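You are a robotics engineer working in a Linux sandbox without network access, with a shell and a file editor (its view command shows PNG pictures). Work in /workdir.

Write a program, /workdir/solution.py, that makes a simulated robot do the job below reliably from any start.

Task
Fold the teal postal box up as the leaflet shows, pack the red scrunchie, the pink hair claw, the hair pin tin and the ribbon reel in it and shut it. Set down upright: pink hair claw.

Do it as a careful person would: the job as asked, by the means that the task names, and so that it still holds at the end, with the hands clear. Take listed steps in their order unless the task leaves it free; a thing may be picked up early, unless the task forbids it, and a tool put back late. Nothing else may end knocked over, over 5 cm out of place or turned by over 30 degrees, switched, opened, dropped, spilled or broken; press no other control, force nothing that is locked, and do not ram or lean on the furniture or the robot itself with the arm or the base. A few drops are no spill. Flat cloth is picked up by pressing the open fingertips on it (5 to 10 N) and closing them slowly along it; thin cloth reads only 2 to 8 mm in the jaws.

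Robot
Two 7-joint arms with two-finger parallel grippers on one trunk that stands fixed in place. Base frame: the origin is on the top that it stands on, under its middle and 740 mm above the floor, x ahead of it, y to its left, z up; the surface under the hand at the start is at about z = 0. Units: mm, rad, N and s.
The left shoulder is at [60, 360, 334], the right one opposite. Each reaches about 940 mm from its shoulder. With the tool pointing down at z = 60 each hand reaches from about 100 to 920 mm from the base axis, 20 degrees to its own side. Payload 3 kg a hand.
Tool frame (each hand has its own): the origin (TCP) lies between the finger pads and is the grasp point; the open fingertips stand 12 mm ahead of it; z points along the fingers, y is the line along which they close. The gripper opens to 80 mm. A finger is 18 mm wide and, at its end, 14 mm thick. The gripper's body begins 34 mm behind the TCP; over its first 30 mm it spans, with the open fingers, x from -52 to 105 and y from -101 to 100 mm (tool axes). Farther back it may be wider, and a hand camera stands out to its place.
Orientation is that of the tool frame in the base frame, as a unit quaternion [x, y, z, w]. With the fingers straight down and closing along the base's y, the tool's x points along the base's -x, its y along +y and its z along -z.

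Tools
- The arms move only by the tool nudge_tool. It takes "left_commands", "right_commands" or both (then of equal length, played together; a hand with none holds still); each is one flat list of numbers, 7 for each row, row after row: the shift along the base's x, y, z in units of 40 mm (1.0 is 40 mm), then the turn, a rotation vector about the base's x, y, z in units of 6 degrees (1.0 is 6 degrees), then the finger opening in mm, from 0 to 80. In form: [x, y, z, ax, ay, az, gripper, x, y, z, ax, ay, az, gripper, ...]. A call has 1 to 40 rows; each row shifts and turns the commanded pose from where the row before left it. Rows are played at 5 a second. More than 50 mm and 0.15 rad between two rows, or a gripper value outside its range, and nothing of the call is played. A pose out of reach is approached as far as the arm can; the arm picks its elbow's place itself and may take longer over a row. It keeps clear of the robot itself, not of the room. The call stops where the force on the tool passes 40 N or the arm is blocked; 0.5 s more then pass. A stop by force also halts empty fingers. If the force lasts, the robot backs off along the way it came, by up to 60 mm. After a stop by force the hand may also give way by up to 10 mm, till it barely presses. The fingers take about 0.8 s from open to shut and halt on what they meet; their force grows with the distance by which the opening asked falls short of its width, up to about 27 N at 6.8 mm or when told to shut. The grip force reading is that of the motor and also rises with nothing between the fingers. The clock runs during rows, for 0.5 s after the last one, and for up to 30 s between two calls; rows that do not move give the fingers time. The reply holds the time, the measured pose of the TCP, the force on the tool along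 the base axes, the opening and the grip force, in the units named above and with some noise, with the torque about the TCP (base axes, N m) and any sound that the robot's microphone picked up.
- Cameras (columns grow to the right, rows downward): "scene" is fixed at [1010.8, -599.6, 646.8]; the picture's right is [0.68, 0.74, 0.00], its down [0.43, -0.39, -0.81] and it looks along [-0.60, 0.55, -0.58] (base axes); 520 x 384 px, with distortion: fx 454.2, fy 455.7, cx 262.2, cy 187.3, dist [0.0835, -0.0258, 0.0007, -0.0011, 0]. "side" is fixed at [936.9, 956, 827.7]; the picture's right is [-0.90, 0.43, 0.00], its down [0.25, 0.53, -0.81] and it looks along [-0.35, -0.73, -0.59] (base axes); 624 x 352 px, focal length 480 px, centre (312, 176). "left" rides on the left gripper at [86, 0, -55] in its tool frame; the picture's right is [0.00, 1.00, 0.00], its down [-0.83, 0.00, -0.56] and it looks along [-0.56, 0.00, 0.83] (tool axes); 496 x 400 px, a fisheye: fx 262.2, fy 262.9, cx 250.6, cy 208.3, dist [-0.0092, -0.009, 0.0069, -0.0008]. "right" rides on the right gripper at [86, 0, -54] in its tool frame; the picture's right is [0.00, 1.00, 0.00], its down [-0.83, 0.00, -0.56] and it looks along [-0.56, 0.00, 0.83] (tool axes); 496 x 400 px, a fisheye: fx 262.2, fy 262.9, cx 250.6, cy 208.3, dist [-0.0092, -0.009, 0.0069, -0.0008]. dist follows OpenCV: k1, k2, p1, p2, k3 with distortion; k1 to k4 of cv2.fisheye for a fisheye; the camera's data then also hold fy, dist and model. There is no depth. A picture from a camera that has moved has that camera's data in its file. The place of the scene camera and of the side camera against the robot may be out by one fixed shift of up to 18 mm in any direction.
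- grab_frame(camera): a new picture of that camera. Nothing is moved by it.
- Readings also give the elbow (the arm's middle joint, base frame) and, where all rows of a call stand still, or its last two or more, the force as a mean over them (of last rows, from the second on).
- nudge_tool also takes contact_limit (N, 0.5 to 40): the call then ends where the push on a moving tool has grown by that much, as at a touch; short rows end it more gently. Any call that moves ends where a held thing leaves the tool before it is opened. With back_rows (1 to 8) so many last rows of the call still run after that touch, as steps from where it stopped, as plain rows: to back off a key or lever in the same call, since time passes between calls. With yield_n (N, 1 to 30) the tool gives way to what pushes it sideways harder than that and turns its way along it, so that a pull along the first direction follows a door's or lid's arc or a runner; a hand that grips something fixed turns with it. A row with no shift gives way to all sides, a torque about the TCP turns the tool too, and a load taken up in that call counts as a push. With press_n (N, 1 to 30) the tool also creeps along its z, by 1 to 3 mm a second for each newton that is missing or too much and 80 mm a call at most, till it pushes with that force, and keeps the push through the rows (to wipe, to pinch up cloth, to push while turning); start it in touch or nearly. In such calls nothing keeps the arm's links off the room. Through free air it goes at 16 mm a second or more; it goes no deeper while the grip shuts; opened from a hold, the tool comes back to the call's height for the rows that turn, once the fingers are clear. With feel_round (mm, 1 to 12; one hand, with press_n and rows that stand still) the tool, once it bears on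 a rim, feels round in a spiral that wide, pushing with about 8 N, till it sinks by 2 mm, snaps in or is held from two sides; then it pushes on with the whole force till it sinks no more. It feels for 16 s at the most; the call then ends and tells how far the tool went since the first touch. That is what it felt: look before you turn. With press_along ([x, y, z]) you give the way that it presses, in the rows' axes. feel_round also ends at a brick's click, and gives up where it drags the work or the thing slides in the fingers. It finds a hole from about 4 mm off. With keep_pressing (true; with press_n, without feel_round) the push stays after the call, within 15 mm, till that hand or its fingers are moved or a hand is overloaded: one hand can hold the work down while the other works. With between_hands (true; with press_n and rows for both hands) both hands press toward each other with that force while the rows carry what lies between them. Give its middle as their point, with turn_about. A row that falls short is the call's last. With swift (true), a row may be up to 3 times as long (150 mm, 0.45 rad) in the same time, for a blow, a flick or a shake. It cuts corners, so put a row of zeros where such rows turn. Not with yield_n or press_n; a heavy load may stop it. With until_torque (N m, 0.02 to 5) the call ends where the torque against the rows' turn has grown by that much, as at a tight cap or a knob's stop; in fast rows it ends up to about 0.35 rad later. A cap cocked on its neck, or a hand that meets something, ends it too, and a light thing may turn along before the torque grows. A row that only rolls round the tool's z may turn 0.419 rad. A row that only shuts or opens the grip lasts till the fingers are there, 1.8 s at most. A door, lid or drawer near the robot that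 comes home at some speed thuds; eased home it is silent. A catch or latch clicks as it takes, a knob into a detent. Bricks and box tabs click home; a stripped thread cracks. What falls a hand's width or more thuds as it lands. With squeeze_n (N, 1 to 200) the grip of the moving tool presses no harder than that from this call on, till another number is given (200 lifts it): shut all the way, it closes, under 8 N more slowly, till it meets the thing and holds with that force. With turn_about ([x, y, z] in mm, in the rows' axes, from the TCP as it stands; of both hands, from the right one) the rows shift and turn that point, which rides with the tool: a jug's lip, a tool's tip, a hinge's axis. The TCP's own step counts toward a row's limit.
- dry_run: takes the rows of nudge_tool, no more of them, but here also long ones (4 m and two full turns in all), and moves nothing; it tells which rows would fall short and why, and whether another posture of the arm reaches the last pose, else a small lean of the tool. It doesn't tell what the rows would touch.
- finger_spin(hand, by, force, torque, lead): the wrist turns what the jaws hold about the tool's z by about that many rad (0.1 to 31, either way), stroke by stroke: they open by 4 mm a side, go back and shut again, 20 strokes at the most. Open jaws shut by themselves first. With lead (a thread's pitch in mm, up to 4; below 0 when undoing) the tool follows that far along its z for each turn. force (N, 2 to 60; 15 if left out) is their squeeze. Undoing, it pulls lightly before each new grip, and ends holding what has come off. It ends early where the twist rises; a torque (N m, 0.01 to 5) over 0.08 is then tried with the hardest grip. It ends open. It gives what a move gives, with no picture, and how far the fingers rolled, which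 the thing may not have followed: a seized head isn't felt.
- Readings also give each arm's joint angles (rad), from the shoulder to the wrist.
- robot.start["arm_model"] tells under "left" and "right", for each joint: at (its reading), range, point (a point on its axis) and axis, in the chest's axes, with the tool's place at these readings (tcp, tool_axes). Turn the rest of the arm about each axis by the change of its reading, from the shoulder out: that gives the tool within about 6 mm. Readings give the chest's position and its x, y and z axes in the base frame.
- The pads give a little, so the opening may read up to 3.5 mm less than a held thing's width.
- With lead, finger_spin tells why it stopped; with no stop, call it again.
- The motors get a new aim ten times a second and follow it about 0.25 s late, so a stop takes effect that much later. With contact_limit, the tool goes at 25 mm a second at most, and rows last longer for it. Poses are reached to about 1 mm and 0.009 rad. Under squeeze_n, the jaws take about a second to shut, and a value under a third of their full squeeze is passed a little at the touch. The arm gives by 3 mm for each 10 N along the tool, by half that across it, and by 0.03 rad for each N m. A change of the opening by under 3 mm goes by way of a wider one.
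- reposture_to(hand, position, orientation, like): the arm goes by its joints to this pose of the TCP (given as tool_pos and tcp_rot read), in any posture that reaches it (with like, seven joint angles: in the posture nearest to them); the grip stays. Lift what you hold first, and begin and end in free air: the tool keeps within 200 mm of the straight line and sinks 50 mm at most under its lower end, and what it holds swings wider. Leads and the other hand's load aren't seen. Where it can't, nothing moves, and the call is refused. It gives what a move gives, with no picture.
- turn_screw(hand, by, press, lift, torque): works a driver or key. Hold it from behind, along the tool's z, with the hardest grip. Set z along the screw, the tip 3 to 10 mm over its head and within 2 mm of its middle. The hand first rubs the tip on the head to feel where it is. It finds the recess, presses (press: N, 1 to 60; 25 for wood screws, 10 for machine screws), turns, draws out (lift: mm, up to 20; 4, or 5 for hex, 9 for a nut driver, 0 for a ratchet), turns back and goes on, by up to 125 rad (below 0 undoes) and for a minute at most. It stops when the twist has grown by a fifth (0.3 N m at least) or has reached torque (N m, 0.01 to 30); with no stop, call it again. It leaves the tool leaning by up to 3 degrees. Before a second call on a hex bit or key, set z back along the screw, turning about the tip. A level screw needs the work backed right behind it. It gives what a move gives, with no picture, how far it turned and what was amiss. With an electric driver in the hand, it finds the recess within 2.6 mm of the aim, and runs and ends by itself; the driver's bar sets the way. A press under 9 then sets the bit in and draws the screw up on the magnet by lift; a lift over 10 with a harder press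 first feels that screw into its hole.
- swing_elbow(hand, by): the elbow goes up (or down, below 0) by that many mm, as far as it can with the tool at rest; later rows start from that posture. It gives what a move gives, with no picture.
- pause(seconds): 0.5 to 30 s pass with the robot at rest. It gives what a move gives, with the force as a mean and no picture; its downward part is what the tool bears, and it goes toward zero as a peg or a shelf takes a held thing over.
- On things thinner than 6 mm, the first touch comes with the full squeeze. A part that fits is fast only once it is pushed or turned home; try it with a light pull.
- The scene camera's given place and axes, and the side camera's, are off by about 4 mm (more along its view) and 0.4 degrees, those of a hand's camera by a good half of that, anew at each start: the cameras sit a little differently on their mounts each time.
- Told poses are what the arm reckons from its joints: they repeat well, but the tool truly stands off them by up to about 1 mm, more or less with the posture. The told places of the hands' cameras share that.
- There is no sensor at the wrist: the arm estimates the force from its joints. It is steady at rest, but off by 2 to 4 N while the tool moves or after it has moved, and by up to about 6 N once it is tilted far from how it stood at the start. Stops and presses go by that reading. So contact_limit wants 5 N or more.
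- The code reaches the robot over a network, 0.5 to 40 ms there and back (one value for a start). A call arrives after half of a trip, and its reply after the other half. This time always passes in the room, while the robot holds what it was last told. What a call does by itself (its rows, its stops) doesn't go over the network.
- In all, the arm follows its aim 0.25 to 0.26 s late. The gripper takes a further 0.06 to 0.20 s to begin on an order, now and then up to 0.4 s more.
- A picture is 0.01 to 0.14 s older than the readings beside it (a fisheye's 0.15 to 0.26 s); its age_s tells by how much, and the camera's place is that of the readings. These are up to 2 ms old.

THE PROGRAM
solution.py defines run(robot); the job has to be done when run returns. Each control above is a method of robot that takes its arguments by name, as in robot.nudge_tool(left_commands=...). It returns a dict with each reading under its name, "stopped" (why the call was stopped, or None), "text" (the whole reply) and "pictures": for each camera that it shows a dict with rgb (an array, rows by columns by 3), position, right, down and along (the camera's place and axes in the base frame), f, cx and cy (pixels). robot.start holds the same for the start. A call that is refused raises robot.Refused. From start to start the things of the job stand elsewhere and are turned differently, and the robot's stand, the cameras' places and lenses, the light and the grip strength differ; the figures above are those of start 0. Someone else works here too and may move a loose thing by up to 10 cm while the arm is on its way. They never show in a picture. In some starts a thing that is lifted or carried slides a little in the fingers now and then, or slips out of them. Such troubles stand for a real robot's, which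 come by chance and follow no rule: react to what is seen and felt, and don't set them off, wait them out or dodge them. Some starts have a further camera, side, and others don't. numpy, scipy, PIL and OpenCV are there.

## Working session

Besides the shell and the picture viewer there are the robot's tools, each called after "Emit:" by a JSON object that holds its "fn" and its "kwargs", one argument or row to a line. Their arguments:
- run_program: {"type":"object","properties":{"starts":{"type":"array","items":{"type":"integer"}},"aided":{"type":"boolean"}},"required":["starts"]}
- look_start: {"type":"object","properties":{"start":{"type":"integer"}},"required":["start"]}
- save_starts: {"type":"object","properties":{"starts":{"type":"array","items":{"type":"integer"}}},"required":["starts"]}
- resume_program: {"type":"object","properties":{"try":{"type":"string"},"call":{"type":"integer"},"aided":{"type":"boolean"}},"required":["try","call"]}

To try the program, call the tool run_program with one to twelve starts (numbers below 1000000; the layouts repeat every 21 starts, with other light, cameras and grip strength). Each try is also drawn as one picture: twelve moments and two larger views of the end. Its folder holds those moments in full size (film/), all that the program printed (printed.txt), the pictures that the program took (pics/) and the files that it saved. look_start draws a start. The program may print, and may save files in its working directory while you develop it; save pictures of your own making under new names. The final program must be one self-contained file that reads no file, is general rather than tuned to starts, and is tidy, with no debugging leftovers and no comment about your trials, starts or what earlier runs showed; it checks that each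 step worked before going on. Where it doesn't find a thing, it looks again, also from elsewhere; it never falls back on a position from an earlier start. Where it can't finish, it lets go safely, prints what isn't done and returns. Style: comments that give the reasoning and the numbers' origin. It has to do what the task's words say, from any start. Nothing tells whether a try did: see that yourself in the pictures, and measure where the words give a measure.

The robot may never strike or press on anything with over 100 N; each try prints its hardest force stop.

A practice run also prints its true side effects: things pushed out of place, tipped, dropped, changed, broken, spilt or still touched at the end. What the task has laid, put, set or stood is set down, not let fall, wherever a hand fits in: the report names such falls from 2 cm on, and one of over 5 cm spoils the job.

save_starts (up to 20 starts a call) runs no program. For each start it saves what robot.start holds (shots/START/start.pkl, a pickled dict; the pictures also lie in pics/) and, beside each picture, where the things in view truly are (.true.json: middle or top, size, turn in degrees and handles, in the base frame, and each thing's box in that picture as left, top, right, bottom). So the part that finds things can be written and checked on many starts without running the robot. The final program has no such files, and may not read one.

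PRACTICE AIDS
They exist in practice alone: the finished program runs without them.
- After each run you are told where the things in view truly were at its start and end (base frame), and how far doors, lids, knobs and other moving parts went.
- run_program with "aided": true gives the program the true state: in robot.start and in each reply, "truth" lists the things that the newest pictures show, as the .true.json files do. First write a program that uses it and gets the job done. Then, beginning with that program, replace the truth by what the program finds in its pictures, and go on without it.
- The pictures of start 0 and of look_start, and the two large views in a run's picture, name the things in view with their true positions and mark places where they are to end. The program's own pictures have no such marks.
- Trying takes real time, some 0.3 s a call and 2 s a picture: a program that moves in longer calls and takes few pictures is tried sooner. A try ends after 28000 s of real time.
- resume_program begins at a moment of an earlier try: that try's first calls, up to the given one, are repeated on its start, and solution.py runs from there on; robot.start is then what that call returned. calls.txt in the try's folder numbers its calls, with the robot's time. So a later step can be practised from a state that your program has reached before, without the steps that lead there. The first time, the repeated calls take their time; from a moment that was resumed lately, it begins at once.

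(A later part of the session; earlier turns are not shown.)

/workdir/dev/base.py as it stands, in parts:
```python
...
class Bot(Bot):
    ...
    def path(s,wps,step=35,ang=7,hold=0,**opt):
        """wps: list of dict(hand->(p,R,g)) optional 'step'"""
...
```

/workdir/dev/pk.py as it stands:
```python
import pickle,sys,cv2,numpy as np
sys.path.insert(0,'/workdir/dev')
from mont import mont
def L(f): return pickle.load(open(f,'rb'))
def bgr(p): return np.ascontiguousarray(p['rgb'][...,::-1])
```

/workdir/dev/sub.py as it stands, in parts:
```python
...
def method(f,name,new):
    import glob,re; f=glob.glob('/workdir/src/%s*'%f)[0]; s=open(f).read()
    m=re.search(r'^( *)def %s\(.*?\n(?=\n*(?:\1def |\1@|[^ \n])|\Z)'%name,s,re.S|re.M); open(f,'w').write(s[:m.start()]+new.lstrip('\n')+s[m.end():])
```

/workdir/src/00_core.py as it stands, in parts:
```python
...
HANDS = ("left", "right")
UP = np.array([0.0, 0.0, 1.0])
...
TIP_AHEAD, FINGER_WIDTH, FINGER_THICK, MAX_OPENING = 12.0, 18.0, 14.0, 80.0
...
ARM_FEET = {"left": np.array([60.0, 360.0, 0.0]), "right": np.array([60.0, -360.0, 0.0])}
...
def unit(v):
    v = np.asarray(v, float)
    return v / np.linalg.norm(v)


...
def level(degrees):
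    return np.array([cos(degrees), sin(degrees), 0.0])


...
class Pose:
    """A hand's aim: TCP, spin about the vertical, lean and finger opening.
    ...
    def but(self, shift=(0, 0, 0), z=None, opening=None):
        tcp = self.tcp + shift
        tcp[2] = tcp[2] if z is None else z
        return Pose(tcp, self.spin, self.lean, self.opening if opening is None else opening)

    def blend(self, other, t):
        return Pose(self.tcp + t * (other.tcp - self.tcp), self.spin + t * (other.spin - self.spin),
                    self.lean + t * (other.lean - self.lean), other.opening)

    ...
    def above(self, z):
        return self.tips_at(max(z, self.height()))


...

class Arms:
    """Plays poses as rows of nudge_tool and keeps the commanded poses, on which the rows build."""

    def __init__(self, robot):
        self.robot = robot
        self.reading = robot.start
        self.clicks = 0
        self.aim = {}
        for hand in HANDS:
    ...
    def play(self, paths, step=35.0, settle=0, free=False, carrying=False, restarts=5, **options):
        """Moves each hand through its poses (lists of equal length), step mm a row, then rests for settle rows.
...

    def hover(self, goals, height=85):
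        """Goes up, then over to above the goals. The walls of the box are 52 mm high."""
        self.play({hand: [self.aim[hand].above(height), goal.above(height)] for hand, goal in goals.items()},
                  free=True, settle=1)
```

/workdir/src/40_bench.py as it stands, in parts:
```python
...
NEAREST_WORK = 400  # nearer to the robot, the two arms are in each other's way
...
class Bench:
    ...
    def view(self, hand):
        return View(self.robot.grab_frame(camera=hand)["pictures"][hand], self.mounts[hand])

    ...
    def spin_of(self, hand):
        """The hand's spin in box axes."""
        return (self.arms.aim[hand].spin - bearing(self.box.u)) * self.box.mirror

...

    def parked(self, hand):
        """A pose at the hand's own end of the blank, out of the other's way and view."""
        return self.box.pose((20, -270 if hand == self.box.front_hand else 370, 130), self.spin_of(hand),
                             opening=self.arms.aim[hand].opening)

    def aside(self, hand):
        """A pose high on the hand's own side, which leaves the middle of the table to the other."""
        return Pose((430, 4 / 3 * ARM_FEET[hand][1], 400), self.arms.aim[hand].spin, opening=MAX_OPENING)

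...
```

```bash
cd /workdir && cat src/60_pack.py src/80_run.py src/30_goods.py
```

```text
# With the tips this high they pass over the tray's 12 mm rim, and the palm stays clear of the walls of the box.
GRIP_HEIGHT = 12.5
CARRY_HEIGHT = 72
CORNERS = {REEL: (-1, 1), TIN: (1, 1), SCRUNCHIE: (1, -1), CLAW: (-1, -1)}


class Packer(Folder):
    """Takes the goods from the tray to the box."""

    def choose_packer(self):
        """An arm works best about 400 mm from its foot; under 300 its elbow swings out behind the table."""
        middle = np.mean([good.origin for good in self.goods.values()], 0)
        self.packer = min(HANDS, key=lambda hand: abs(np.linalg.norm(middle - ARM_FEET[hand]) - 400))
        self.vacated = []

    def eye_on(self, point, spin, height):
        """A pose whose camera is nearly over the point, as far as the arms' feet leave room for it."""
        tcp = point + 35 * level(spin)
        for hand, foot in ARM_FEET.items():
            tcp = foot + unit(tcp - foot) * max(np.linalg.norm(tcp - foot), 320 if hand == self.packer else 260)
        return Pose(tcp + UP * height, spin, opening=MAX_OPENING)

    def locate(self, name, spin, height):
        """Looks for a good where it was last, then from higher up and from other sides."""
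        last = self.goods[name].origin
        easy = easy_spin(self.packer, last)
        for spin, height, within in ((spin, height, 150), (easy, 260, 250), (easy + 90, 330, 350), (easy - 90, 330, 350)):
            self.arms.hover({self.packer: self.eye_on(last, spin, height)}, height=height - TIP_AHEAD)
            good = find_good(self.view(self.packer), name, last, within)
            if good:
                self.goods[name] = good
                return np.linalg.norm(good.origin - last)
        raise Unfinished(f"the {name} was not found")

    def choose_grip(self, name):
        """The grip that is in reach and keeps the fingers farthest from the other goods. Close to an arm's foot
        the hand has to lean away from it, which it does about the line along which it closes."""
        good, opening = self.goods[name], min(GOODS[name][1] + 18, 72)
        easy = easy_spin(self.packer, good.origin)
        away = min((good.origin - foot for foot in ARM_FEET.values()), key=np.linalg.norm)
        others = np.array([frame.origin for frame in self.goods.values() if frame is not good] + self.vacated)

        def merit(spin):
            fingers = good.origin + np.outer((-1, 1), level(spin + 90)) * (opening + FINGER_THICK) / 2
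            return min(np.linalg.norm(fingers - others[:, None], axis=2).min(), 65) - abs(spin - easy) / 10

        spins = good.heading + np.arange(-360, 361, 180) if name == CLAW else easy + np.arange(-90, 91, 15)
        for lean in (0, 20, 28):
            for spin in sorted(spins[np.abs(spins - easy) < 150], key=merit, reverse=True):
                pose = Pose(good.origin, spin, np.copysign(lean, away @ level(spin)) * level(spin), opening)
                if self.arms.reaches(self.packer, pose.tips_at(GRIP_HEIGHT)):
                    return pose.tips_at(GRIP_HEIGHT)
        raise Unfinished(f"the {name} is out of reach")

    def carry(self, name, grip, goal, height):
        """Grips a good, carries it with the tips at this height and sets it down. Returns whether it arrived."""
        arms, hand = self.arms, self.packer
        arms.move(hand, grip.above(45), grip.above(45), free=True)
        arms.move(hand, grip, step=12, settle=1)
        try:
            grip, goal = grip.but(opening=0), goal.but(opening=0)
            arms.move(hand, grip, settle=3)
            arms.move(hand, grip.but(UP * 8), grip.above(height), goal.above(height), goal.above(height), goal.but(UP * 14),
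                      step=25, carrying=True)
            if arms.width(hand) < (1 if name == SCRUNCHIE else 10):  # the scrunchie squashes to 2 mm
                return False
            try:
                arms.move(hand, goal, step=3, contact_limit=7)
            except Halted:
                pass  # It has slid in the fingers and stands sooner.
            loose = arms.aim[hand].but(opening=max(arms.width(hand), GOODS[name][1]) + 9)
            arms.move(hand, loose, loose, loose.but(UP * 15), loose.above(CARRY_HEIGHT), free=True)
            return True
        finally:
            self.goods[name] = Frame(arms.aim[hand].tcp, arms.aim[hand].spin)

    def inside(self, name):
        """Whether a good lies clear of the strip along the walls into which the wings and the flap come down."""
        return np.abs(self.box.local(self.goods[name].origin)).max() < 78 - max(GOODS[name][1], 46) / 2

    def pack(self, name):
        hand, box = self.packer, self.box
        for _ in range(8):
            try:
                self.locate(name, easy_spin(hand, self.goods[name].origin), 150)
                if self.locate(name, self.choose_grip(name).spin, 100) > 10:
                    continue
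                grip, start = self.choose_grip(name), self.goods[name].origin
                if grip.lean.any():
                    # A leaning hand does not fit into the box: the good first goes where it can be taken upright.
                    free = self.vacated[0] if self.vacated else start + 80 * unit([*grip.lean, 0])
                    self.carry(name, grip, grip.but(free - start), 48)
                    continue
                u, v = CORNERS[name]
                # With the hand across the corner, the fingers open between the neighbours and the walls.
                goal = box.pose((36 * u, 36 * v, GRIP_HEIGHT - 1.5), 45 * u * v)
                easy = easy_spin(hand, goal.tcp)
                if self.carry(name, grip, Pose(goal.tcp, easy + wrap(goal.spin - easy, 180)), CARRY_HEIGHT):
                    self.vacated.append(start)
                    self.locate(name, self.arms.aim[hand].spin, 100)
                    if self.inside(name):
                        return True
            except Halted as reason:
                print(f"packing the {name}: {reason}")
                self.let_go()
        raise Unfinished(f"the {name} could not be packed")

    def all_packed(self):
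        """Packs what is not in the box yet, and counts the goods in one picture."""
        self.look(self.packer, "back")
        view = self.view(self.packer)
        seen = {name: find_good(view, name, self.box.origin, 100) for name in GOODS}
        self.goods.update({name: good for name, good in seen.items() if good})
        missing = [name for name in GOODS if not (seen[name] and self.inside(name))]
        for name in missing:
            self.pack(name)
        return not missing

    def clear_place(self, home):
        """Slides the shut box to the nearest free table beside the place where the leaflet belongs."""
        box, outline = self.box, patch(-105, 105, -105, 105)

        def overlap(frame, leaflet, margin):
            return (np.abs(leaflet.local(frame.place(outline))[:, :2]) < LEAFLET_HALF + margin).all(1).sum()

        if not overlap(box, home, 0):
            return True
        spots = [BoxFrame(point, box.heading) for point in patch(60, box.origin[0] + 100, -520, 520)]
        spots = [spot for spot in spots if not overlap(spot, home, 20) + overlap(spot, self.leaflet, 20)]
        goal = min(spots, key=lambda spot: 20 * self.covered(spot, outline) + np.linalg.norm(spot.origin - box.origin))
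        hand = min(HANDS, key=lambda hand: abs(np.linalg.norm(goal.origin - ARM_FEET[hand]) - 520))
        self.view_box(hand, self.spin_of(hand))
        self.drag(goal, {hand: (0, 0, 90 if hand == box.front_hand else -90)}, z=WALL + BOARD)
        self.box = goal
        self.look(hand, "lid", v=0)
        return False


def plan(job):
    """The steps in their order, each as (what it does, method, arguments)."""
    job.survey()
    job.choose_packer()
    home, (place, stand) = job.leaflet, job.work_place()
    # With the front wall up the box is 105 mm shorter; drawn up by 80, its lid is in good reach of both hands.
    drawn_up = ("moving the box into reach", job.tow, BoxFrame(place.place((0, -80, 0)), place.heading))
    steps = [
        ("moving the flat box into reach", job.bring_blank, place),
        ("measuring the flat box", job.calibrate),
        ("raising the far side", job.raise_side, FAR),
        ("raising the near side", job.raise_side, NEAR),
        ("folding the front ears", job.fold_ears, FRONT),
        ("folding the back ears", job.fold_ears, BACK),
        ("rolling the front wall", job.roll_front),
        drawn_up,
        ("folding the near wing", job.fold_wing, NEAR),
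        drawn_up,
        ("folding the far wing", job.fold_wing, FAR),
        ("folding the flap", job.fold_flap),
        ("raising the back wall", job.raise_back),
        ("packing the goods", job.all_packed),
        ("shutting the lid", job.shut),
    ]
    if stand:
        steps = [("standing the leaflet aside", job.carry_leaflet, stand), *steps,
                 ("moving the box from the leaflet's place", job.clear_place, home),
                 ("putting the leaflet back", job.carry_leaflet, home)]
    return steps


def run(robot):
    job, steps = Packer(robot), [("finding the things, folding, packing and shutting the box",)]
    try:
        steps = plan(job)
        while steps:
            job.insist(*steps[0])
            steps.pop(0)
        print("The box is folded, packed and shut.")
    except (Unfinished, Halted, robot.Refused) as reason:
        job.let_go()
        print(f"Stopped: {reason}. Not done: {'; '.join(step[0] for step in steps)}.")


SCRUNCHIE, CLAW, TIN, REEL = "red scrunchie", "pink hair claw", "hair pin tin", "ribbon reel"
# For each good: the height over the table of the part that is looked for (its middle, or the top of tin and reel),
# and its width between the fingers.
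GOODS = {REEL: (25, 46), TIN: (23, 46), SCRUNCHIE: (15, 60), CLAW: (20, 24)}
FINE = 1.5


def ring(inner, outer):
    """A stencil of the points between two radii, in cells of FINE mm."""
    steps = FINE * np.arange(-int(outer / FINE), int(outer / FINE) + 1)
    radius = np.hypot(steps, steps[:, None])
    return ((radius >= inner) & (radius <= outer)).astype(np.uint8)


def mean_over(image, stencil):
    return cv2.filter2D(image.astype(np.float32), -1, stencil / stencil.sum())


def likeness(name, rgb):
    """For a picture redrawn as from straight above: how well the good fits each point (about 1 where it lies),
    and which points may belong to it."""
    red, green, blue = colour = np.log(rgb + 10)
    if name == REEL:
        # A white flange, 46 mm across, round a dark 13 mm hole.
        white = rgb.min(0) + 10
        return 1.6 * (1 - cv2.dilate(rgb.max(0) + 10, ring(0, 3)) / cv2.erode(white, ring(11, 18))), None
    if name == TIN:
        # A dull olive label, 40 mm across; nearly all round it, what lies beyond is brighter in some colour.
        def around(radius):
            return np.array([np.roll(colour, np.round(radius / FINE * level(angle)[:2]).astype(int), (1, 2))
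                             for angle in range(0, 360, 20)])

        olive = (2 * green > red + blue) & (np.abs(red - green + 0.03) < 0.2)
        return 3 * np.sort((around(24) - around(17)).max(1), 0)[3] * mean_over(olive, ring(0, 18)), None
    scarlet = (red - green > 0.8) & (blue > green)
    if name == SCRUNCHIE:
        return 1.3 * (mean_over(scarlet, ring(0, 30)) - mean_over(scarlet, ring(36, 44))), scarlet
    # The scrunchie's gloss and its blurred rim are pink too.
    gloss = cv2.dilate((mean_over(scarlet, ring(0, 12)) > 0.45).astype(np.uint8), ring(0, 8))
    pink = (red - green > 0.25) & (blue - green > 0.07) & (red > blue) & (gloss == 0)
    return 2 * (mean_over(pink, ring(0, 24)) - mean_over(pink, ring(36, 44))), pink


def find_good(view, name, near, within):
    """The good's frame, if it shows within that distance of a point. The claw's heading is that of its hinge."""
    steps = np.arange(-within - 45, within + 45, FINE)
    ground = np.stack(np.meshgrid(near[0] + steps, near[1] + steps, [GOODS[name][0]]), -1)[:, :, 0]
    pixels = view.project(ground)
    score, mask = likeness(name, np.array([sample(view.rgb[..., i], pixels) for i in range(3)]))
    score[np.hypot(steps, steps[:, None]) > within] = 0
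    if score.max() < 0.55:
        return None
    apart = np.linalg.norm(ground - ground.reshape(-1, 3)[score.argmax()], axis=-1)
    if mask is None:
        return Frame(ground[(apart < 8) & (score > 0.7 * score.max())].mean(0), 0)
    shape = cv2.moments(cv2.convexHull(ground[mask & (apart < 42)][:, :2].astype(np.float32)))
    return Frame((shape["m10"] / shape["m00"], shape["m01"] / shape["m00"]),
                 bearing((shape["mu20"] - shape["mu02"], 2 * shape["mu11"])) / 2)


def find_goods(views):
    """Rough places of all goods, or None. Red things lie on the floor too, so the scrunchie counts only with two
    of the others near it; one that is not seen will be looked for from there."""
    best = {}
    for view in views:
        scrunchie = find_good(view, SCRUNCHIE, view.camera()[0], 520)
        if scrunchie:
            seen = {name: find_good(view, name, scrunchie.origin, 200) for name in GOODS}
            best = max(best, {name: frame for name, frame in seen.items() if frame}, key=len)
    return {name: best.get(name, best[SCRUNCHIE]) for name in GOODS} if len(best) > 2 else None
```

```bash
cd /workdir && cat src/20_vision.py; cat dev/head.py dev/shim.py dev/mk dev/log tmp/body
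```

```text
def sample(image, pixels):
    """The image at these (column, row) points, 0 outside it."""
    return ndimage.map_coordinates(image, [pixels[..., 1], pixels[..., 0]], order=1)


class View:
    """A picture of a hand's fisheye camera.

    mount is the camera's error on its bracket: a shift (mm) and a turn (degrees) in its own axes. All views of a
    hand share the one array, so calibrating it corrects the earlier ones too.
    """

    def __init__(self, picture, mount):
        self.picture, self.mount = picture, mount
        self.rgb = cv2.GaussianBlur(picture["rgb"].astype(np.float32), (0, 0), 0.7)
        self.focal = np.array([picture["f"], picture["fy"]])
        self.centre = np.array([picture["cx"], picture["cy"]])
        self.angle = np.linspace(0, 1.4, 500)
        self.radius = self.angle * np.polyval([*picture["dist"][::-1], 1], self.angle ** 2)
        red, green, blue = np.moveaxis(self.rgb, 2, 0)
        # Colours are taken as shares of the brightness, which frees them of exposure and shadows; the 20 damps
        # the grain in dark parts. The board is then near 0.45, grey things near 0 and the table near -0.2.
        self.brightness = self.rgb.max(2) + 20
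        self.teal = (green - red) / self.brightness
        self.board = (self.teal > 0.17) & (np.abs(blue - green) < 0.6 * (green - red))
        self.wood = ((red - blue) / self.brightness > 0.17) & (green > blue) & (red >= green)

    def camera(self):
        axes = np.column_stack([self.picture[key] for key in ("right", "down", "along")])
        return (self.picture["position"] + axes @ self.mount[:3],
                axes @ Rotation.from_rotvec(self.mount[3:], degrees=True).as_matrix())

    def project(self, points):
        position, axes = self.camera()
        local = (points - position) @ axes
        off_axis = np.linalg.norm(local[..., :2], axis=-1, keepdims=True) + 1e-9
        radius = np.interp(np.arctan2(off_axis, local[..., 2:]), self.angle, self.radius)
        return self.centre + self.focal * local[..., :2] * radius / off_axis

    def on_level(self, pixels, z):
        """Where the rays of these pixels meet the level z."""
        position, axes = self.camera()
        flat = (np.asarray(pixels, float) - self.centre) / self.focal
        radius = np.linalg.norm(flat, axis=-1, keepdims=True) + 1e-9
        angle = np.interp(radius, self.radius, self.angle)
        rays = np.concatenate([flat / radius * np.sin(angle), np.cos(angle)], -1) @ axes.T
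        return position + rays * (z - position[2]) / np.minimum(rays[..., 2:], -1e-3)

    def silhouette(self, outlines):
        mask = np.zeros(self.board.shape, np.uint8)
        for outline in outlines:
            cv2.fillPoly(mask, [np.round(self.project(outline) * 16).astype(np.int32)], 1, shift=4)
        return mask.astype(np.float32)

    def evidence(self):
        """1 where the board shows, -1 where the table does, 0 where something may hide either."""
        return self.board.astype(np.float32) - self.wood


CELL = 5.0
GRID = np.stack(np.meshgrid(np.arange(-400, 1300, CELL), np.arange(-1100, 1100, CELL), [0.0], indexing="ij"),
                -1)[:, :, 0]


def cells(points):
    """Points of the table as (column, row) in maps that are laid out like GRID."""
    return ((np.asarray(points)[..., :2] - GRID[0, 0, :2]) / CELL)[..., ::-1]


def search_box(views, angles, headings, guess=None):
    """The pose, to a cell, in which the box covers the most board and the least table."""
    seen = np.clip(sum(sample(view.evidence(), view.project(GRID)) for view in views), -1, 1)
    half, best = int(400 / CELL), (-np.inf, None)
    for heading in headings:
        frame = Frame(guess.origin if guess else (0, 0), heading)
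        stencil = np.zeros((2 * half + 1,) * 2, np.float32)
        for outline, _ in folded(angles):
            # What stands up hides the table beyond it, as seen from the camera.
            cast = views[0].on_level(views[0].project(frame.place(outline)), 0) if guess else frame.place(outline)
            cv2.fillPoly(stencil, [np.round(cells(cast) - cells(frame.origin) + half).astype(np.int32)], 1)
        _, score, _, (column, row) = cv2.minMaxLoc(cv2.matchTemplate(seen, stencil, cv2.TM_CCORR))
        if score > best[0]:
            best = (score, BoxFrame(GRID[row + half, column + half], heading))
    return best[1]


def search_angle(view, box, angles, name, choices):
    """The crease angle that fits the picture best. Folded over its own board, a panel no longer changes the
    silhouette, so near ties go to the angle that was expected."""
    evidence = view.evidence()

    def score(angle):
        mask = view.silhouette([box.place(outline) for outline, _ in folded({**angles, name: angle})])
        return (mask * evidence).sum() - abs(angle - angles[name])

    return float(max(choices, key=score))


def match_edges(view, box, angles, reach):
    """Pairs points of the box's silhouette with the board's edge in the picture, within reach pixels across it.

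    Returns their indices, the face of the board (1 or -1) that makes the silhouette there, the outward normals,
    the edge's pixels, and how many of the points were not hidden by a hand.
    """
    shapes = folded(angles)
    rings = [view.project(box.place(outline)) for outline, _ in shapes]
    mask = view.silhouette([box.place(outline) for outline, _ in shapes])
    pixels = np.vstack(rings)
    normals = np.vstack([np.roll(ring, -1, 0) - np.roll(ring, 1, 0) for ring in rings])[:, ::-1] * (1, -1)
    normals /= np.linalg.norm(normals, axis=1, keepdims=True) + 1e-9
    inward = sample(mask, pixels - 2 * normals) - sample(mask, pixels + 2 * normals)
    normals *= np.sign(inward)[:, None]
    # The slits between panels are too narrow to give a clean edge.
    clear = sample(mask, pixels + 4 * normals) + sample(mask, pixels + 7 * normals) == 0
    inside = ((pixels > 8) & (pixels < np.array(mask.shape[::-1]) - 8)).all(1)
    index = np.flatnonzero((np.abs(inward) > 0.8) & clear & inside)
    to_face = np.vstack([view.project(box.place(outline + normal * BOARD / 2)) for outline, normal in shapes]) - pixels
    faces = np.sign((to_face * normals).sum(1, keepdims=True))[index]
    pixels, normals = pixels[index] + faces * to_face[index], normals[index]

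    steps = np.arange(-reach - 3, reach + 3.1, 0.5)
    lines = pixels[:, None] + steps[:, None] * normals[:, None]
    board = sample(view.board.astype(np.float32), lines)
    colour = sample(view.teal * view.brightness, lines)
    drop = colour[:, :-2] - colour[:, 2:]
    before, top, after = drop[:, 3:-5], drop[:, 4:-4], drop[:, 5:-3]
    # An edge is a steepest drop in colour with board 2.5 pixels before it and none as far after it.
    edge = (top > np.maximum(before, 2)) & (top >= after) & (board[:, :-10] > 0.5) & (board[:, 10:] < 0.5)
    offsets = np.where(edge, steps[5:-5] + 0.25 * (after - before) / np.maximum(2 * top - before - after, 1e-6), 1e3)
    offset, found = offsets[np.arange(len(index)), np.abs(offsets).argmin(1)], edge.any(1)
    shown = found | (sample(np.abs(view.evidence()), pixels[:, None] + [[-7], [-4]] * normals[:, None]).min(1) > 0.5)
    return index[found], faces[found], normals[found], (pixels + offset[:, None] * normals)[found], shown.sum()


def fit_box(views, box, angles, mounts=()):
    """Fits the pose, the bent creases and, if given, the cameras' mounts to the board's edges.

    Creases given as just 0 or 90 are flat or locked and stay so. Returns the pose, the angles and, for each view,
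    the share of the silhouette that lies on an edge.
    """
    names = [name for name in angles if angles[name] not in (0, 90)]
    expected = np.r_[box.origin[:2], box.heading, [angles[name] for name in names], np.zeros(6 * len(mounts))]
    # The mounts are good to about 2.5 mm and 0.25 degrees by the robot's data.
    doubt = np.r_[50, 50, 20, [5] * len(names), [2.5, 2.5, 4, 0.25, 0.25, 0.25] * len(mounts)]

    def unpack(values):
        for mount, part in zip(mounts, values[3 + len(names):].reshape(-1, 6)):
            mount[:] = part
        return BoxFrame(values[:2], values[2]), {**angles, **dict(zip(names, values[3:]))}

    def misses(values):
        frame, bent = unpack(values)
        shapes = folded(bent)
        middle = np.vstack([outline for outline, _ in shapes])
        across = np.vstack([np.tile(normal * BOARD / 2, (len(outline), 1)) for outline, normal in shapes])
        return [((view.project(frame.place(middle[index] + faces * across[index])) - edge) * normals).sum(1)
                for view, (index, faces, normals, edge, _) in zip(views, matches)]

    values = expected.copy()
    for reach in (24, 16, 10, 6, 4, 3, 2, 2):
        matches = [match_edges(view, *unpack(values), reach) for view in views]
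        miss = np.concatenate(misses(values))
        slopes = np.column_stack([np.concatenate(misses(values + 0.01 * e)) - miss for e in np.eye(len(values))]) / 0.01
        change = np.zeros(len(values))
        for _ in range(6):
            # Neighbouring points err together, so each counts for little; far misses are other edges.
            weight = 0.3 / (1 + ((miss + slopes @ change) / (0.3 * reach)) ** 2) ** 2
            change = -np.linalg.solve(slopes.T * weight @ slopes + np.diag(doubt ** -2),
                                      slopes.T * weight @ miss + (values - expected) / doubt ** 2)
        values += change
    shares = [(np.abs(miss) < 1.5).sum() / max(match[-1], 60) for miss, match in zip(misses(values), matches)]
    return (*unpack(values), shares)


# The leaflet's stand: 420 mm wide and 193 deep; its face rises at 60 degrees from the front foot (v = -96.5) to the
# top edge. Its ten drawings are the landmarks, given across the face and up its slope.
LEAFLET_HALF = np.array([210.0, 96.5])
LEAFLET_TOP = np.array([0.0, 56.5, 265.0])
DRAWINGS = np.array([(across, -96.5 + up * cos(60), up * sin(60)) for across, up in (
    (-157, 220), (-51, 230), (52, 232), (151, 239), (-155, 138), (-53, 140), (57, 140), (152, 145),
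    (-102, 52), (102, 52))])


def find_leaflet(views):
    """The leaflet's frame, from the teal spots that lie as its drawings do, or None."""
    spots, seen_in = [], []
    for number, view in enumerate(views):
        # The pale drawings differ little from the paper, whose tint follows the light: try three thresholds.
        for threshold in (0.03, 0.08, 0.14):
            mask = cv2.morphologyEx((view.teal > threshold).astype(np.uint8), cv2.MORPH_OPEN, np.ones((3, 3)))
            _, _, stats, middles = cv2.connectedComponentsWithStats(mask)
            for middle in middles[(stats[:, 4] > 60) & (stats[:, 4] < 6000)]:
                spots.append([complex(*view.on_level(middle, z)[:2]) for z in DRAWINGS[:, 2]])
                seen_in.append(number)
    if not spots:
        return None
    spots, seen_in = np.array(spots), np.array(seen_in)
    marks = DRAWINGS[:, 0] + 1j * DRAWINGS[:, 1]
    best = (0, None)
    for heading in range(0, 360, 3):
        # Each pairing of a spot with a drawing votes for a centre; a drawing has one vote in each view.
        votes = spots - marks * np.exp(1j * np.radians(heading))
        near = np.abs(votes - votes[:, 4:].reshape(-1, 1, 1)) < 13
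        count = sum(near[:, seen_in == number].any(1).sum(1) for number in set(seen_in))
        if count.max() > best[0]:
            best = (count.max(), near[count.argmax()])
    if best[1].any(0).sum() < 6:
        return None
    seen, known = spots[best[1]], marks[np.nonzero(best[1])[1]]
    heading = np.angle(np.vdot(known - known.mean(), seen - seen.mean()))
    centre = seen.mean() - known.mean() * np.exp(1j * heading)
    return Frame((centre.real, centre.imag), np.degrees(heading))
Job=globals().get('Job',Packer)
def run(robot):
    job=Job(Spy(robot)); a=job.arms

import builtins, pickle, time
np.set_printoptions(precision=1, suppress=True, linewidth=200)
NAMES=['left side','right side','left front ear','right front ear','left back ear','right back ear','front wall','wall top','inner wall','back wall','lid','left lid wing','right lid wing','lid flap']
SHORT=['LS','RS','LFE','RFE','LBE','RBE','FW','WT','IW','BW','LID','LW','RW','FL']
def log(*a):
    with open('log.txt','a') as f: builtins.print(*a,file=f)
class Spy:
    def __init__(s,r):
        s.r=r; s.T={}; s.start=r.start; s.Refused=r.Refused; s.n=0; s.last={}; s.hist=[]; s.strict=True; s.bad=0; s.fake=type(r).__name__=='Fake'; s.take(r.start)
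    def take(s,d):
        for t in d.get('truth') or []: s.T[t['name'].replace('teal postal box ','')]=t
        N={t['name'].replace('teal postal box ','') for t in d.get('truth') or []}
        if 'lid' in N and 'back wall' not in N and 'teal postal box' in s.T:
            p=true_frame(s.T).local(s.T['lid']['pivot']); s.T['back wall']=dict(now=np.degrees(np.arctan2(p[2]-2*s.T['teal postal box']['centre'][2]+2,p[1]-96.6)),pivot=[0,0,0])
        if d.get('stopped'): log('  STOP',s.n,d['stopped'].replace('(the readings are from after the stop)','').replace('; the commanded pose is now the measured one',''))
        for l in d.get('text','').split('\n'):
            if s.n and l.strip() and not l.startswith(('t:','left_','right_','chest','stopped in','played all','taken','stops so far','left joints','right joints','head pan','every row is','hardest press')) and 'pics/' not in l: log('  TXT',s.n,l[:260])
        if 'left_tool_pos' in d and not s.fake:
            pickle.dump((s.n,{k:v for k,v in d.items() if k not in('pictures','truth')}),open('hist.pkl','ab'))
        return d
    def __getattr__(s,k):
        f=getattr(s.r,k)
        def g(*a,**kw):
            s.n+=1; d=s.take(f(*a,**kw))
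            if 'limit' in str(d.get('stopped')) and 'contact_limit' not in kw and s.strict: raise SystemExit
            s.bad+=('out of reach' in d.get('text','') or bool(d.get('stopped')))
            if s.strict and (s.bad>4 or s.T.get('teal postal box',{}).get('tilt',0)>6): log('ABORT'); raise SystemExit
            return d
        return g
def true_frame(T):
    B=T['teal postal box']; c=np.array(B['centre']); y=np.radians(B['yaw'])
    P=[(0,0,*c[:2])]+[(u,v,*T[n]['pivot'][:2]) for n,u,v in(('left side',-91.6,0),('right side',91.6,0),('front wall',0,-96.5),('back wall',0,96.6)) if n in T and np.hypot(*(np.array(T[n]['pivot'])-c-turn(UP,B['yaw'])@[u,v,0])[:2])<2.5]
    P=np.array(P); a=P[:,0]+1j*P[:,1]; w=P[:,2]+1j*P[:,3]
    r=np.sum((w-w.mean())*np.conj(a-a.mean()))+3300*np.exp(1j*y); r/=abs(r); o=w.mean()-r*a.mean()
    return BoxFrame((o.real,o.imag),np.degrees(np.angle(r)))
def note(job,tag='',full=False):
    s=job.robot
    if s.fake: s.r.mark(tag); return
    d=job.arms.reading; txt=''; fr=getattr(job,'box',None)
    if 'teal postal box' in s.T:
        fr=true_frame(s.T); A={k:s.T[n]['now'] for k,n in zip(SHORT,NAMES) if n in s.T}
        txt="box %.0f %.0f %.1f"%(*fr.origin[:2],bearing(fr.u))+(' TILT%d'%s.T['teal postal box']['tilt'] if s.T['teal postal box']['tilt'] else '')+' '+' '.join('%s%.0f'%(k,v) for k,v in A.items() if full or abs(v-s.last.get(k,0))>0.9)
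        for k,v in A.items():
            if abs(v-s.last.get(k,0))>0.9: s.last[k]=v
    if fr is not None:
        for k,h in(('F',fr.front_hand),('K',fr.lid_hand)):
            txt+=' |%s %.0f %.0f %.1f f %.0f %.0f %.0f g%.0f'%(k,*fr.local(job.arms.measured(h).tip_corners().mean(0)),*job.arms.force(h)@fr.axes,job.arms.width(h))
    log('#%d t%.0f'%(s.n,d['t']),tag,txt)
def snap(job,*cams):
    for c in cams:
        d=job.robot.grab_frame(camera=c)
        if not job.robot.fake: pickle.dump((d['pictures'][c],dict(job.robot.T)),open('s%03d_%s.pkl'%(job.robot.n,c),'wb'))
def tab(job,tag=''):
    if job.robot.fake: return
    T=job.robot.T; f,w,i=[T[n]['now'] for n in('front wall','wall top','inner wall')]; d=lambda a:np.array([-cos(a),sin(a)])
    p=np.array([-96.5,1.5])+49*d(f)+6.8*d(f+w)+50.2*d(f+w+i); h=job.box.front_hand; fr=true_frame(T)
    log('#%d'%job.robot.n,tag,'FW%.1f WT%.1f IW%.1f tab %.1f %.1f'%(f,w,i,*p),'|F %.1f %.1f %.1f f %.0f %.0f %.0f g%.1f %.0fN'%(*fr.local(job.arms.measured(h).tip_corners().mean(0)),*job.arms.force(h)@fr.axes,job.arms.width(h),job.arms.reading[h+'_grasp_force']))

def true_angles(T,box):
    R,Lf=('right','left')[::box.mirror]; N={'front':'front wall','rim':'wall top','inner':'inner wall','back':'back wall','lid':'lid','flap':'lid flap'}
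    for s,w in((1,R),(-1,Lf)): N.update({('side',s):w+' side',('ear',s,-1):w+' front ear',('ear',s,1):w+' back ear',('wing',s):w+' lid wing'})
    return {k:T[n]['now'] for k,n in N.items() if n in T}
def _view(self,hand):
    if self.robot.fake: return None
    p=self.robot.grab_frame(camera=hand)['pictures'][hand]; b=self.box
    pickle.dump((p,dict(self.robot.T),self.mounts[hand].copy(),b and (b.origin,b.heading),dict(self.angles)),open('s%03d_%s.pkl'%(self.robot.n,hand),'wb'))
    return View(p,self.mounts[hand])
Bench.view=_view
_fit=fit_box; _sh=[0]
def fit_box(*a):
    r=_fit(*a); _sh[0]=r[2]
    if len(a)>3: log('  cal',r[0].origin,'%.1f'%r[0].heading,' '.join('%.2f'%x for x in r[2]),*a[3])
    return r
_measure=Bench.measure
def _m(self,view,names,box):
    import sys
    ok=_measure(self,view,names,box); T=self.robot.T; who=sys._getframe(1).f_code.co_name+':'+sys._getframe(2).f_code.co_name
    txt='#%d t%.0f %s %.2f box %.0f %.0f %.1f'%(self.robot.n,self.arms.reading['t'],who,_sh[0][0],*self.box.origin[:2],wrap(self.box.heading)); A={}
    if 'teal postal box' in T: f=true_frame(T); A=true_angles(T,f); txt+=' err %.1f %.1f %.1f'%(*f.local(self.box.origin)[:2],wrap(self.box.heading-f.heading))
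    log(txt,' '.join('%s %.0f'%(n if isinstance(n,str) else n[0],self.angles[n])+('/%.0f'%A[n] if n in A else '') for n in names),'' if ok else 'BAD'); return ok
Bench.measure=_m
def print(*a): log('PRINT',*a); builtins.print(*a)
def resume(robot,mounts=None):
    job=Job(Spy(robot))
    for c in('scene',): job.robot.grab_frame(camera=c)
    return job
_loc=Packer.locate
def _l(self,name,*a):
    r=_loc(self,name,*a); t=self.robot.T.get(name); g=self.goods[name]
    log('#%d t%.0f'%(self.robot.n,self.arms.reading['t']),name,g.origin[:2],'moved %.0f'%r,*(('err',g.origin[:2]-t['centre'][:2],'z',t['centre'][2],'tilt',t.get('tilt'),'%.0f'%wrap(g.heading-t['yaw'],180) if name==CLAW else '') if t else ())); return r
Packer.locate=_l
cd /workdir; cat src/[0-8]*.py dev/shim.py dev/head.py - > solution.py; python3 -m py_compile solution.py
# log [run-prefix] [lines]
cd /workdir/runs; r=${1:--}; [ $r = - ] && r=$(ls | tail -1 | cut -c1-3); for d in $r*; do echo "== $d"; tail -n ${2:-40} $d/log.txt | cut -c1-170; done
    job.robot.strict=False; t0=time.time()
    for s in plan(job):
        job.insist(*s)
        if job.robot.bad>14: return
    snap(job,'scene'); note(job,'end real %d'%(time.time()-t0),True)
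```

```bash
cd /workdir && cat dev/preview.py; cat dev/sub.py; cat dev/state; nproc
```

```text
import sys,copy,json,re; sys.path.insert(0,'/workdir/dev')
from pk import *; from tr import truth; from kin import *
class Fake:
    class Refused(Exception): pass
    def __init__(s,start,box=None,leaf='keep',verbose=True):
        s.start=L(f'/workdir/shots/{start}/start.pkl'); T={}
        for k in range(start%21,40,21): T.update(truth(k))
        s.T=[t for n,t in T.items() if 'pivot' not in t]; s.box=T['teal postal box']
        if box: s.box['centre']=[box[0],box[1],2]; s.box['yaw']=box[2]
        lf=T.get('box leaflet',dict(centre=[190,50],yaw=92)); s.leaf=(lf['centre'],lf['yaw']) if leaf=='keep' else leaf
        s.start['truth']=s.T; s.k={h:Kin(s.start,h) for h in('left','right')}
        s.q={h:s.k[h].q0.copy() for h in s.k}; s.c={h:s.k[h].fk(s.q[h])[:2] for h in s.k}; s.g={h:80 for h in s.k}
        s.B={h:Body(s.k[h],s.q[h],80) for h in s.k}; s.m={}; s.t=0; s.out=[]; s.res={}; s.verbose=verbose; s.f={h:[0,0,0] for h in s.k}
    def low(s,k,v): s.m[k]=min(s.m.get(k,1e9),v)
    def read(s):
        d=dict(stopped=None,text='',t=s.t,truth=s.T,pictures=s.start['pictures'])
        for h in s.k: d.update({h+'_tool_pos':s.c[h][0],h+'_tcp_rot':Rotation.from_matrix(s.c[h][1]).as_quat(),h+'_force':s.f[h],h+'_grip_width':s.g[h],h+'_joint angles':s.q[h],h+'_grasp_force':10,h+'_wrist_torque':[0,0,0]})
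        return d
    def nudge_tool(s,**kw):
        C={h:np.reshape(kw[h+'_commands'],(-1,7)) for h in s.k if h+'_commands' in kw}
        for i in range(len(next(iter(C.values())))):
            s.t+=0.2
            for h,c in C.items():
                r=c[i]; assert np.linalg.norm(r[:3])<=1.25 and np.linalg.norm(r[3:6])*6<8.59 and 0<=r[6]<=80
                s.f[h]=-kw.get('press_n',0)*np.array(kw.get('press_along',[0,0,0]))
                if not np.abs(r[:6]).max()>1e-6 and r[6]==s.g[h]: continue
                s.c[h]=(s.c[h][0]+r[:3]*40,Rotation.from_rotvec(np.radians(r[3:6]*6)).as_matrix()@s.c[h][1]); s.g[h]=r[6]
                q,e=s.k[h].ik(s.q[h],*s.c[h])
                if e>3: s.low(h[0]+'REACH',-1); continue
                s.q[h]=q; b=s.B[h]=Body(s.k[h],s.q[h],r[6])
                mg=np.degrees(np.minimum(s.q[h]-s.k[h].rng[:,0],s.k[h].rng[:,1]-s.q[h])); s.low(h[0]+'j%d'%(mg.argmin()+1),mg.min()*2)
                s.low(h[0]+'stretch',(s.q[h][3]-0.47)*40)
                if s.leaf and not hasattr(s,'noleaf'): s.low(h[0]+'leaf',leaflet_sd(b.M,*s.leaf))
                if hasattr(s,'wall'): s.low(h[0]+'sill',min((np.hypot(np.maximum(s.wall-42-b.M[:,0],0),np.maximum(abs(b.M[:,2]-195)-17,0))-b.M[:,3]).min(),(s.wall-b.M[:,0]-b.M[:,3]).min()))
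                s.low(h[0]+'elbow',(s.q[h][1]+0.7)*100)
                s.low(h[0]+'table',min(b.H[:,2].min(),(b.S[:b.nfore,2]-b.S[:b.nfore,3]).min())*3)
                s.low(h[0]+'pole',(np.hypot(b.M[:,0]+70,b.M[:,1])-b.M[:,3]-45).min()); s.low(h[0]+'self',b.selfd())
            s.low('arms',min(s.B['left'].sd(s.B['right'].X),s.B['right'].sd(s.B['left'].X)))
        s.t+=0.5
        return s.read()
    def grab_frame(s,camera): return s.read()
    def dry_run(s,**k): return dict(text='every row is in reach')
    def pause(s,seconds): return s.read()
    def mark(s,tag):
        for k,v in s.m.items():
            if v<(1 if k=="arms" else 6):
                d=s.res.setdefault(re.sub(r':\d+','',tag).split('<')[-1],{})
                if v<d.get(k,(99,))[0]: d[k]=(v,re.findall(r'\d+',tag)[0])
        s.m={}
def preview(a):
    ns={}; exec(compile(open('/workdir/solution.py').read(),'solution.py','exec'),ns); ns['log']=lambda *a:None
    v=[int(x) for x in a.split(',')]; lay=json.load(open('/workdir/dev/layouts.json'))[str(v[0]%21)]
    f=Fake(v[0],None,(lay['leaf'][:2],lay['leaf'][2])); B=ns['Bench']; b=lay['box']
    def survey(j):
        j.look_round(); j.box=ns['BoxFrame'](b[:2],b[2]); j.leaflet=ns['Frame'](*f.leaf); t=ns['Frame'](lay['tray'][:2],lay['tray'][2]).local(ns['GRID'])
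        j.taken=((abs(t[...,0])<88)&(abs(t[...,1])<98)).astype(float); j.lay=lay; import os
        if os.path.exists('/workdir/dev/maps/%d.npy'%(v[0]%21)): j.taken=np.load('/workdir/dev/maps/%d.npy'%(v[0]%21))
        j.goods={ns[k.upper()]:ns['Frame'](lay[k][:2],lay[k][2]) for k in('reel','tin','scrunchie','claw')}
        if abs(b[2])>100: f.wall=740 if v[0]%21==16 else 785
        p=j.work_place()[0]; f.out=f.out or ['work %d %d %d'%(*p.origin[:2],p.heading)]
    if len(v)>4: f.noleaf=True
    if len(v)>1: wp=B.work_place; B.work_place=lambda j:(ns['BoxFrame'](v[1:3],v[3]),wp(j)[1])
    B.survey=survey; B.measure=lambda *a:True; ns['search_box']=lambda *a:None; ns['fit_box']=lambda V,b,A,*m:(b,A,[1])
    cl=B.carry_leaflet
    def carry(j,g): f.leaf=None; ns['find_leaflet']=lambda V:g; cl(j,g); f.leaf=(g.origin,g.heading); return True
    B.carry_leaflet=carry; ns['Arms'].width=lambda s,h:5
    dr=B.drag
    def drag(j,g,*a,**k): dr(j,g,*a,**k); b[:]=[*g.origin[:2],g.heading]
    B.drag=drag; ns['Packer'].all_packed=lambda j:j.look(j.packer) or True; ns['print']=lambda *a:None
    if 'preview_hook' in ns: ns['preview_hook'](lay)
    nt=f.nudge_tool
    def nudge(**kw):
        d=nt(**kw); fr=sys._getframe(1); N=[]
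        while fr:
            if fr.f_code.co_filename=='solution.py' and fr.f_code.co_name not in('g','play','move','press','hover','insist','run','follow','do'): N.append('%s:%d'%(fr.f_code.co_name,fr.f_lineno))
            fr=fr.f_back
        f.mark('<'.join(N[:2])); d['heard']='click'; return d
    f.nudge_tool=nudge; ns['run'](f); o=[]
    return (a+' t=%d '%f.t+' '.join(f.out)+' '+'; '.join(n+' '+' '.join('%s=%d@%s'%(k,*x) for k,x in d.items()) for n,d in f.res.items()))[:700]
if __name__=='__main__':
    import multiprocessing as mp
    for r in mp.Pool(2).imap(preview,sys.argv[1:]): print(r)
def sub(f,a,b):
    import glob; f=glob.glob('/workdir/src/%s*'%f)[0] if len(f)<3 else f
    s=open(f).read(); assert s.count(a)==1,(f,a,s.count(a)); open(f,'w').write(s.replace(a,b))
def method(f,name,new):
    import glob,re; f=glob.glob('/workdir/src/%s*'%f)[0]; s=open(f).read()
    m=re.search(r'^( *)def %s\(.*?\n(?=\n*(?:\1def |\1@|[^ \n])|\Z)'%name,s,re.S|re.M); open(f,'w').write(s[:m.start()]+new.lstrip('\n')+s[m.end():])
#!/usr/bin/env python3
# state RUN CALL: lines that restore the job as at the first picture after that call (else the last before)
import sys,glob,re; sys.path.insert(0,'/workdir/dev')
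from pk import *
F=sorted(glob.glob('/workdir/runs/%s*/s[0-9]*.pkl'%sys.argv[1])); f=([x for x in F if int(re.search(r'/s(\d+)_',x)[1])>int(sys.argv[2])] or F[-1:])[0]
for h in('left','right'): print("    job.mounts[%r][:]=%s"%(h,L([x for x in F if h in x][-1])[2].round(3).tolist()))
_,_,_,b,A=L(f)[:5]; print("    job.box=BoxFrame(%s,%.2f); job.angles=%s; box=job.box; F,K=box.front_hand,box.lid_hand"%(b[0].round(2).tolist(),b[1],{k:round(float(v),1) for k,v in A.items()}))
2
```

```bash
cd /workdir && python3 - <<'E'
import sys; sys.path.insert(0,'dev'); from sub import *
method('00','hover','''
    def hover(self, goals, height=85):
        """Goes up, then over to above the goals, round the arms' feet. The walls of the box are 52 mm high."""
        ends = {hand: (self.aim[hand].above(height), goal.above(height)) for hand, goal in goals.items()}
        legs = 1 + int(max(np.linalg.norm(b.tcp - a.tcp) for a, b in ends.values()) / 105)
        self.play({hand: [a, *[off_foot(hand, a.blend(b, i / legs)) for i in range(1, legs)], b]
                   for hand, (a, b) in ends.items()}, free=True, settle=1)
''')
sub('00','''class Arms:''','''def off_foot(hand, pose, distance=330):
    """The pose, moved out from an arm's foot if need be. Within 300 mm its elbow swings out behind the table."""
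    out = (pose.tcp - ARM_FEET[hand]) * (1, 1, 0)
    return pose.but(unit(out) * max(distance - np.linalg.norm(out), 0))


class Arms:''')
method('40','parked','''
    def parked(self, hand):
        """A pose at the hand's own end of the blank, out of the other's way and view."""
        pose = self.box.pose((20, -270 if hand == self.box.front_hand else 370, 130), self.spin_of(hand),
                             opening=self.arms.aim[hand].opening)
        return pose if self.box.origin[0] > NEAREST_WORK - 50 else self.aside(hand)
''')
method('60','eye_on','''
    def eye_on(self, point, spin, height):
        """A pose whose camera is nearly over the point, as far as the arms' feet leave room for it."""
        pose = Pose(point + 35 * level(spin) + UP * height, spin, opening=MAX_OPENING)
        for hand in HANDS:
            pose = off_foot(hand, pose, 320 if hand == self.packer else 260)
        return pose
''')
E
sh dev/mk < tmp/body; time python3 dev/preview.py 2 16 6 7; cat dev/layouts.json | head -c 3000
```

```text
2 t=603 work 485 -50 180 carry_leaflet relbow=3@812 lelbow=-1@812; bring_blank relbow=4@789; raise_side lsill=0@878
16 t=604 work 435 -50 180 raise_side arms=-27@872 lsill=0@878 rj4=0@911; fold_ears rj7=0@934; fold_wing relbow=2@845; look lpole=-21@677; carry_leaflet lelbow=-4@812
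6 t=600 work 480 -50 180 raise_side arms=0@872 lsill=0@878
7 t=599 work 485 -50 180 raise_side arms=0@872 lsill=0@878; carry_leaflet lelbow=3@812
{"0": {"box": [460.0, 44.0, -23.0], "leaf": [177.0, 85.0, 94.0], "tray": [431.0, -299.0, 90.0], "scrunchie": [477.0, -258.0, 0], "claw": [476.0, -340.0, 90.0], "tin": [386.0, -340.0, 90.0], "reel": [387.0, -258.0, 90.0]}, "19": {"box": [490.0, -102.0, 48.0], "leaf": [169.0, -220.0, 136.0], "tray": [649.0, -401.0, 118.0], "scrunchie": [670.0, -343.0, 0], "claw": [708.0, -416.0, 118.0], "tin": [628.0, -458.0, 118.0], "reel": [590.0, -385.0, 118.0]}, "2": {"box": [70.0, -178.0, 177.0], "leaf": [470.0, -99.0, -98.0], "tray": [142.25, 185.75, -83.0], "scrunchie": [102.0, 140.0, 0], "claw": [93.0, 221.0, -83.0], "tin": [182.0, 232.0, -83.0], "reel": [192.0, 150.0, -83.0]}, "8": {"box": [536.0, 65.0, -48.0], "leaf": [331.0, 374.0, 49.0], "tray": [279.0, -88.5, 45.0], "scrunchie": [340.0, -91.0, 0], "claw": [282.0, -149.0, 45.0], "tin": [218.0, -86.0, 45.0], "reel": [276.0, -28.0, 45.0]}, "6": {"box": [65.0, -174.0, -175.0], "leaf": [408.0, -185.0, -81.0], "tray": [143.0, 173.0, -90.0], "scrunchie": [98.0, 132.0, 0], "claw": [98.0, 214.0, -90.0], "tin": [188.0, 214.0, -90.0], "reel": [188.0, 132.0, -90.0]}, "1": {"box": [465.0, 89.0, -25.0], "leaf": [167.0, 66.0, 93.0], "tray": [449.0, -260.0, 89.0], "scrunchie": [494.0, -219.0, 0], "claw": [493.0, -301.0, 89.0], "tin": [403.0, -300.0, 89.0], "reel": [404.0, -218.0, 89.0]}, "16": {"box": [52.0, -193.0, 178.0], "leaf": [390.0, -84.0, -106.0], "tray": [101.5, 144.5, -91.0], "scrunchie": [56.0, 104.0, 0], "claw": [57.0, 186.0, -91.0], "tin": [147.0, 185.0, -91.0], "reel": [146.0, 103.0, -91.0]}, "3": {"box": [458.0, 33.0, -3.0], "leaf": [195.0, 17.0, 92.0], "tray": [429.0, -267.0, 95.0],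 "scrunchie": [471.0, -222.0, 0], "claw": [478.0, -304.0, 95.0], "tin": [388.0, -312.0, 95.0], "reel": [381.0, -231.0, 95.0]}, "7": {"box": [178.0, -178.0, 171.0], "leaf": [484.0, -72.0, -85.0], "tray": [136.5, 176.25, -82.0], "scrunchie": [98.0, 129.0, 0], "claw": [86.0, 211.0, -82.0], "tin": [175.0, 223.0, -82.0], "reel": [187.0, 142.0, -82.0]}, "5": {"box": [462.0, 61.0, 10.0], "leaf": [189.0, 64.0, 95.0], "tray": [440.0, -266.0, 90.0], "scrunchie": [485.0, -225.0, 0], "claw": [485.0, -307.0, 90.0], "tin": [395.0, -307.0, 90.0], "reel": [395.0, -225.0, 90.0]}, "9": {"box": [480.0, 69.0, -8.0], "leaf": [190.0, 50.0, 88.0], "tray": [452.0, -295.0, 89.0], "scrunchie": [498.0, -255.0, 0], "claw": [496.0, -337.0, 89.0], "tin": [406.0, -335.0, 89.0], "reel": [408.0, -253.0, 89.0]}, "12": {"box": [430.0, 73.0, -6.0], "leaf": [173.0, -47.0, 87.0], "tray": [420.0, -282.0, 98.0], "scrunchie": [459.0, -235.0, 0], "claw": [471.0, -316.0, 98.0], "tin": [382.0, -330.0, 98.0], "reel": [370.0, -248.0, 98.0]}}
real	0m20.456s
user	0m39.308s
sys	0m0.207s
```

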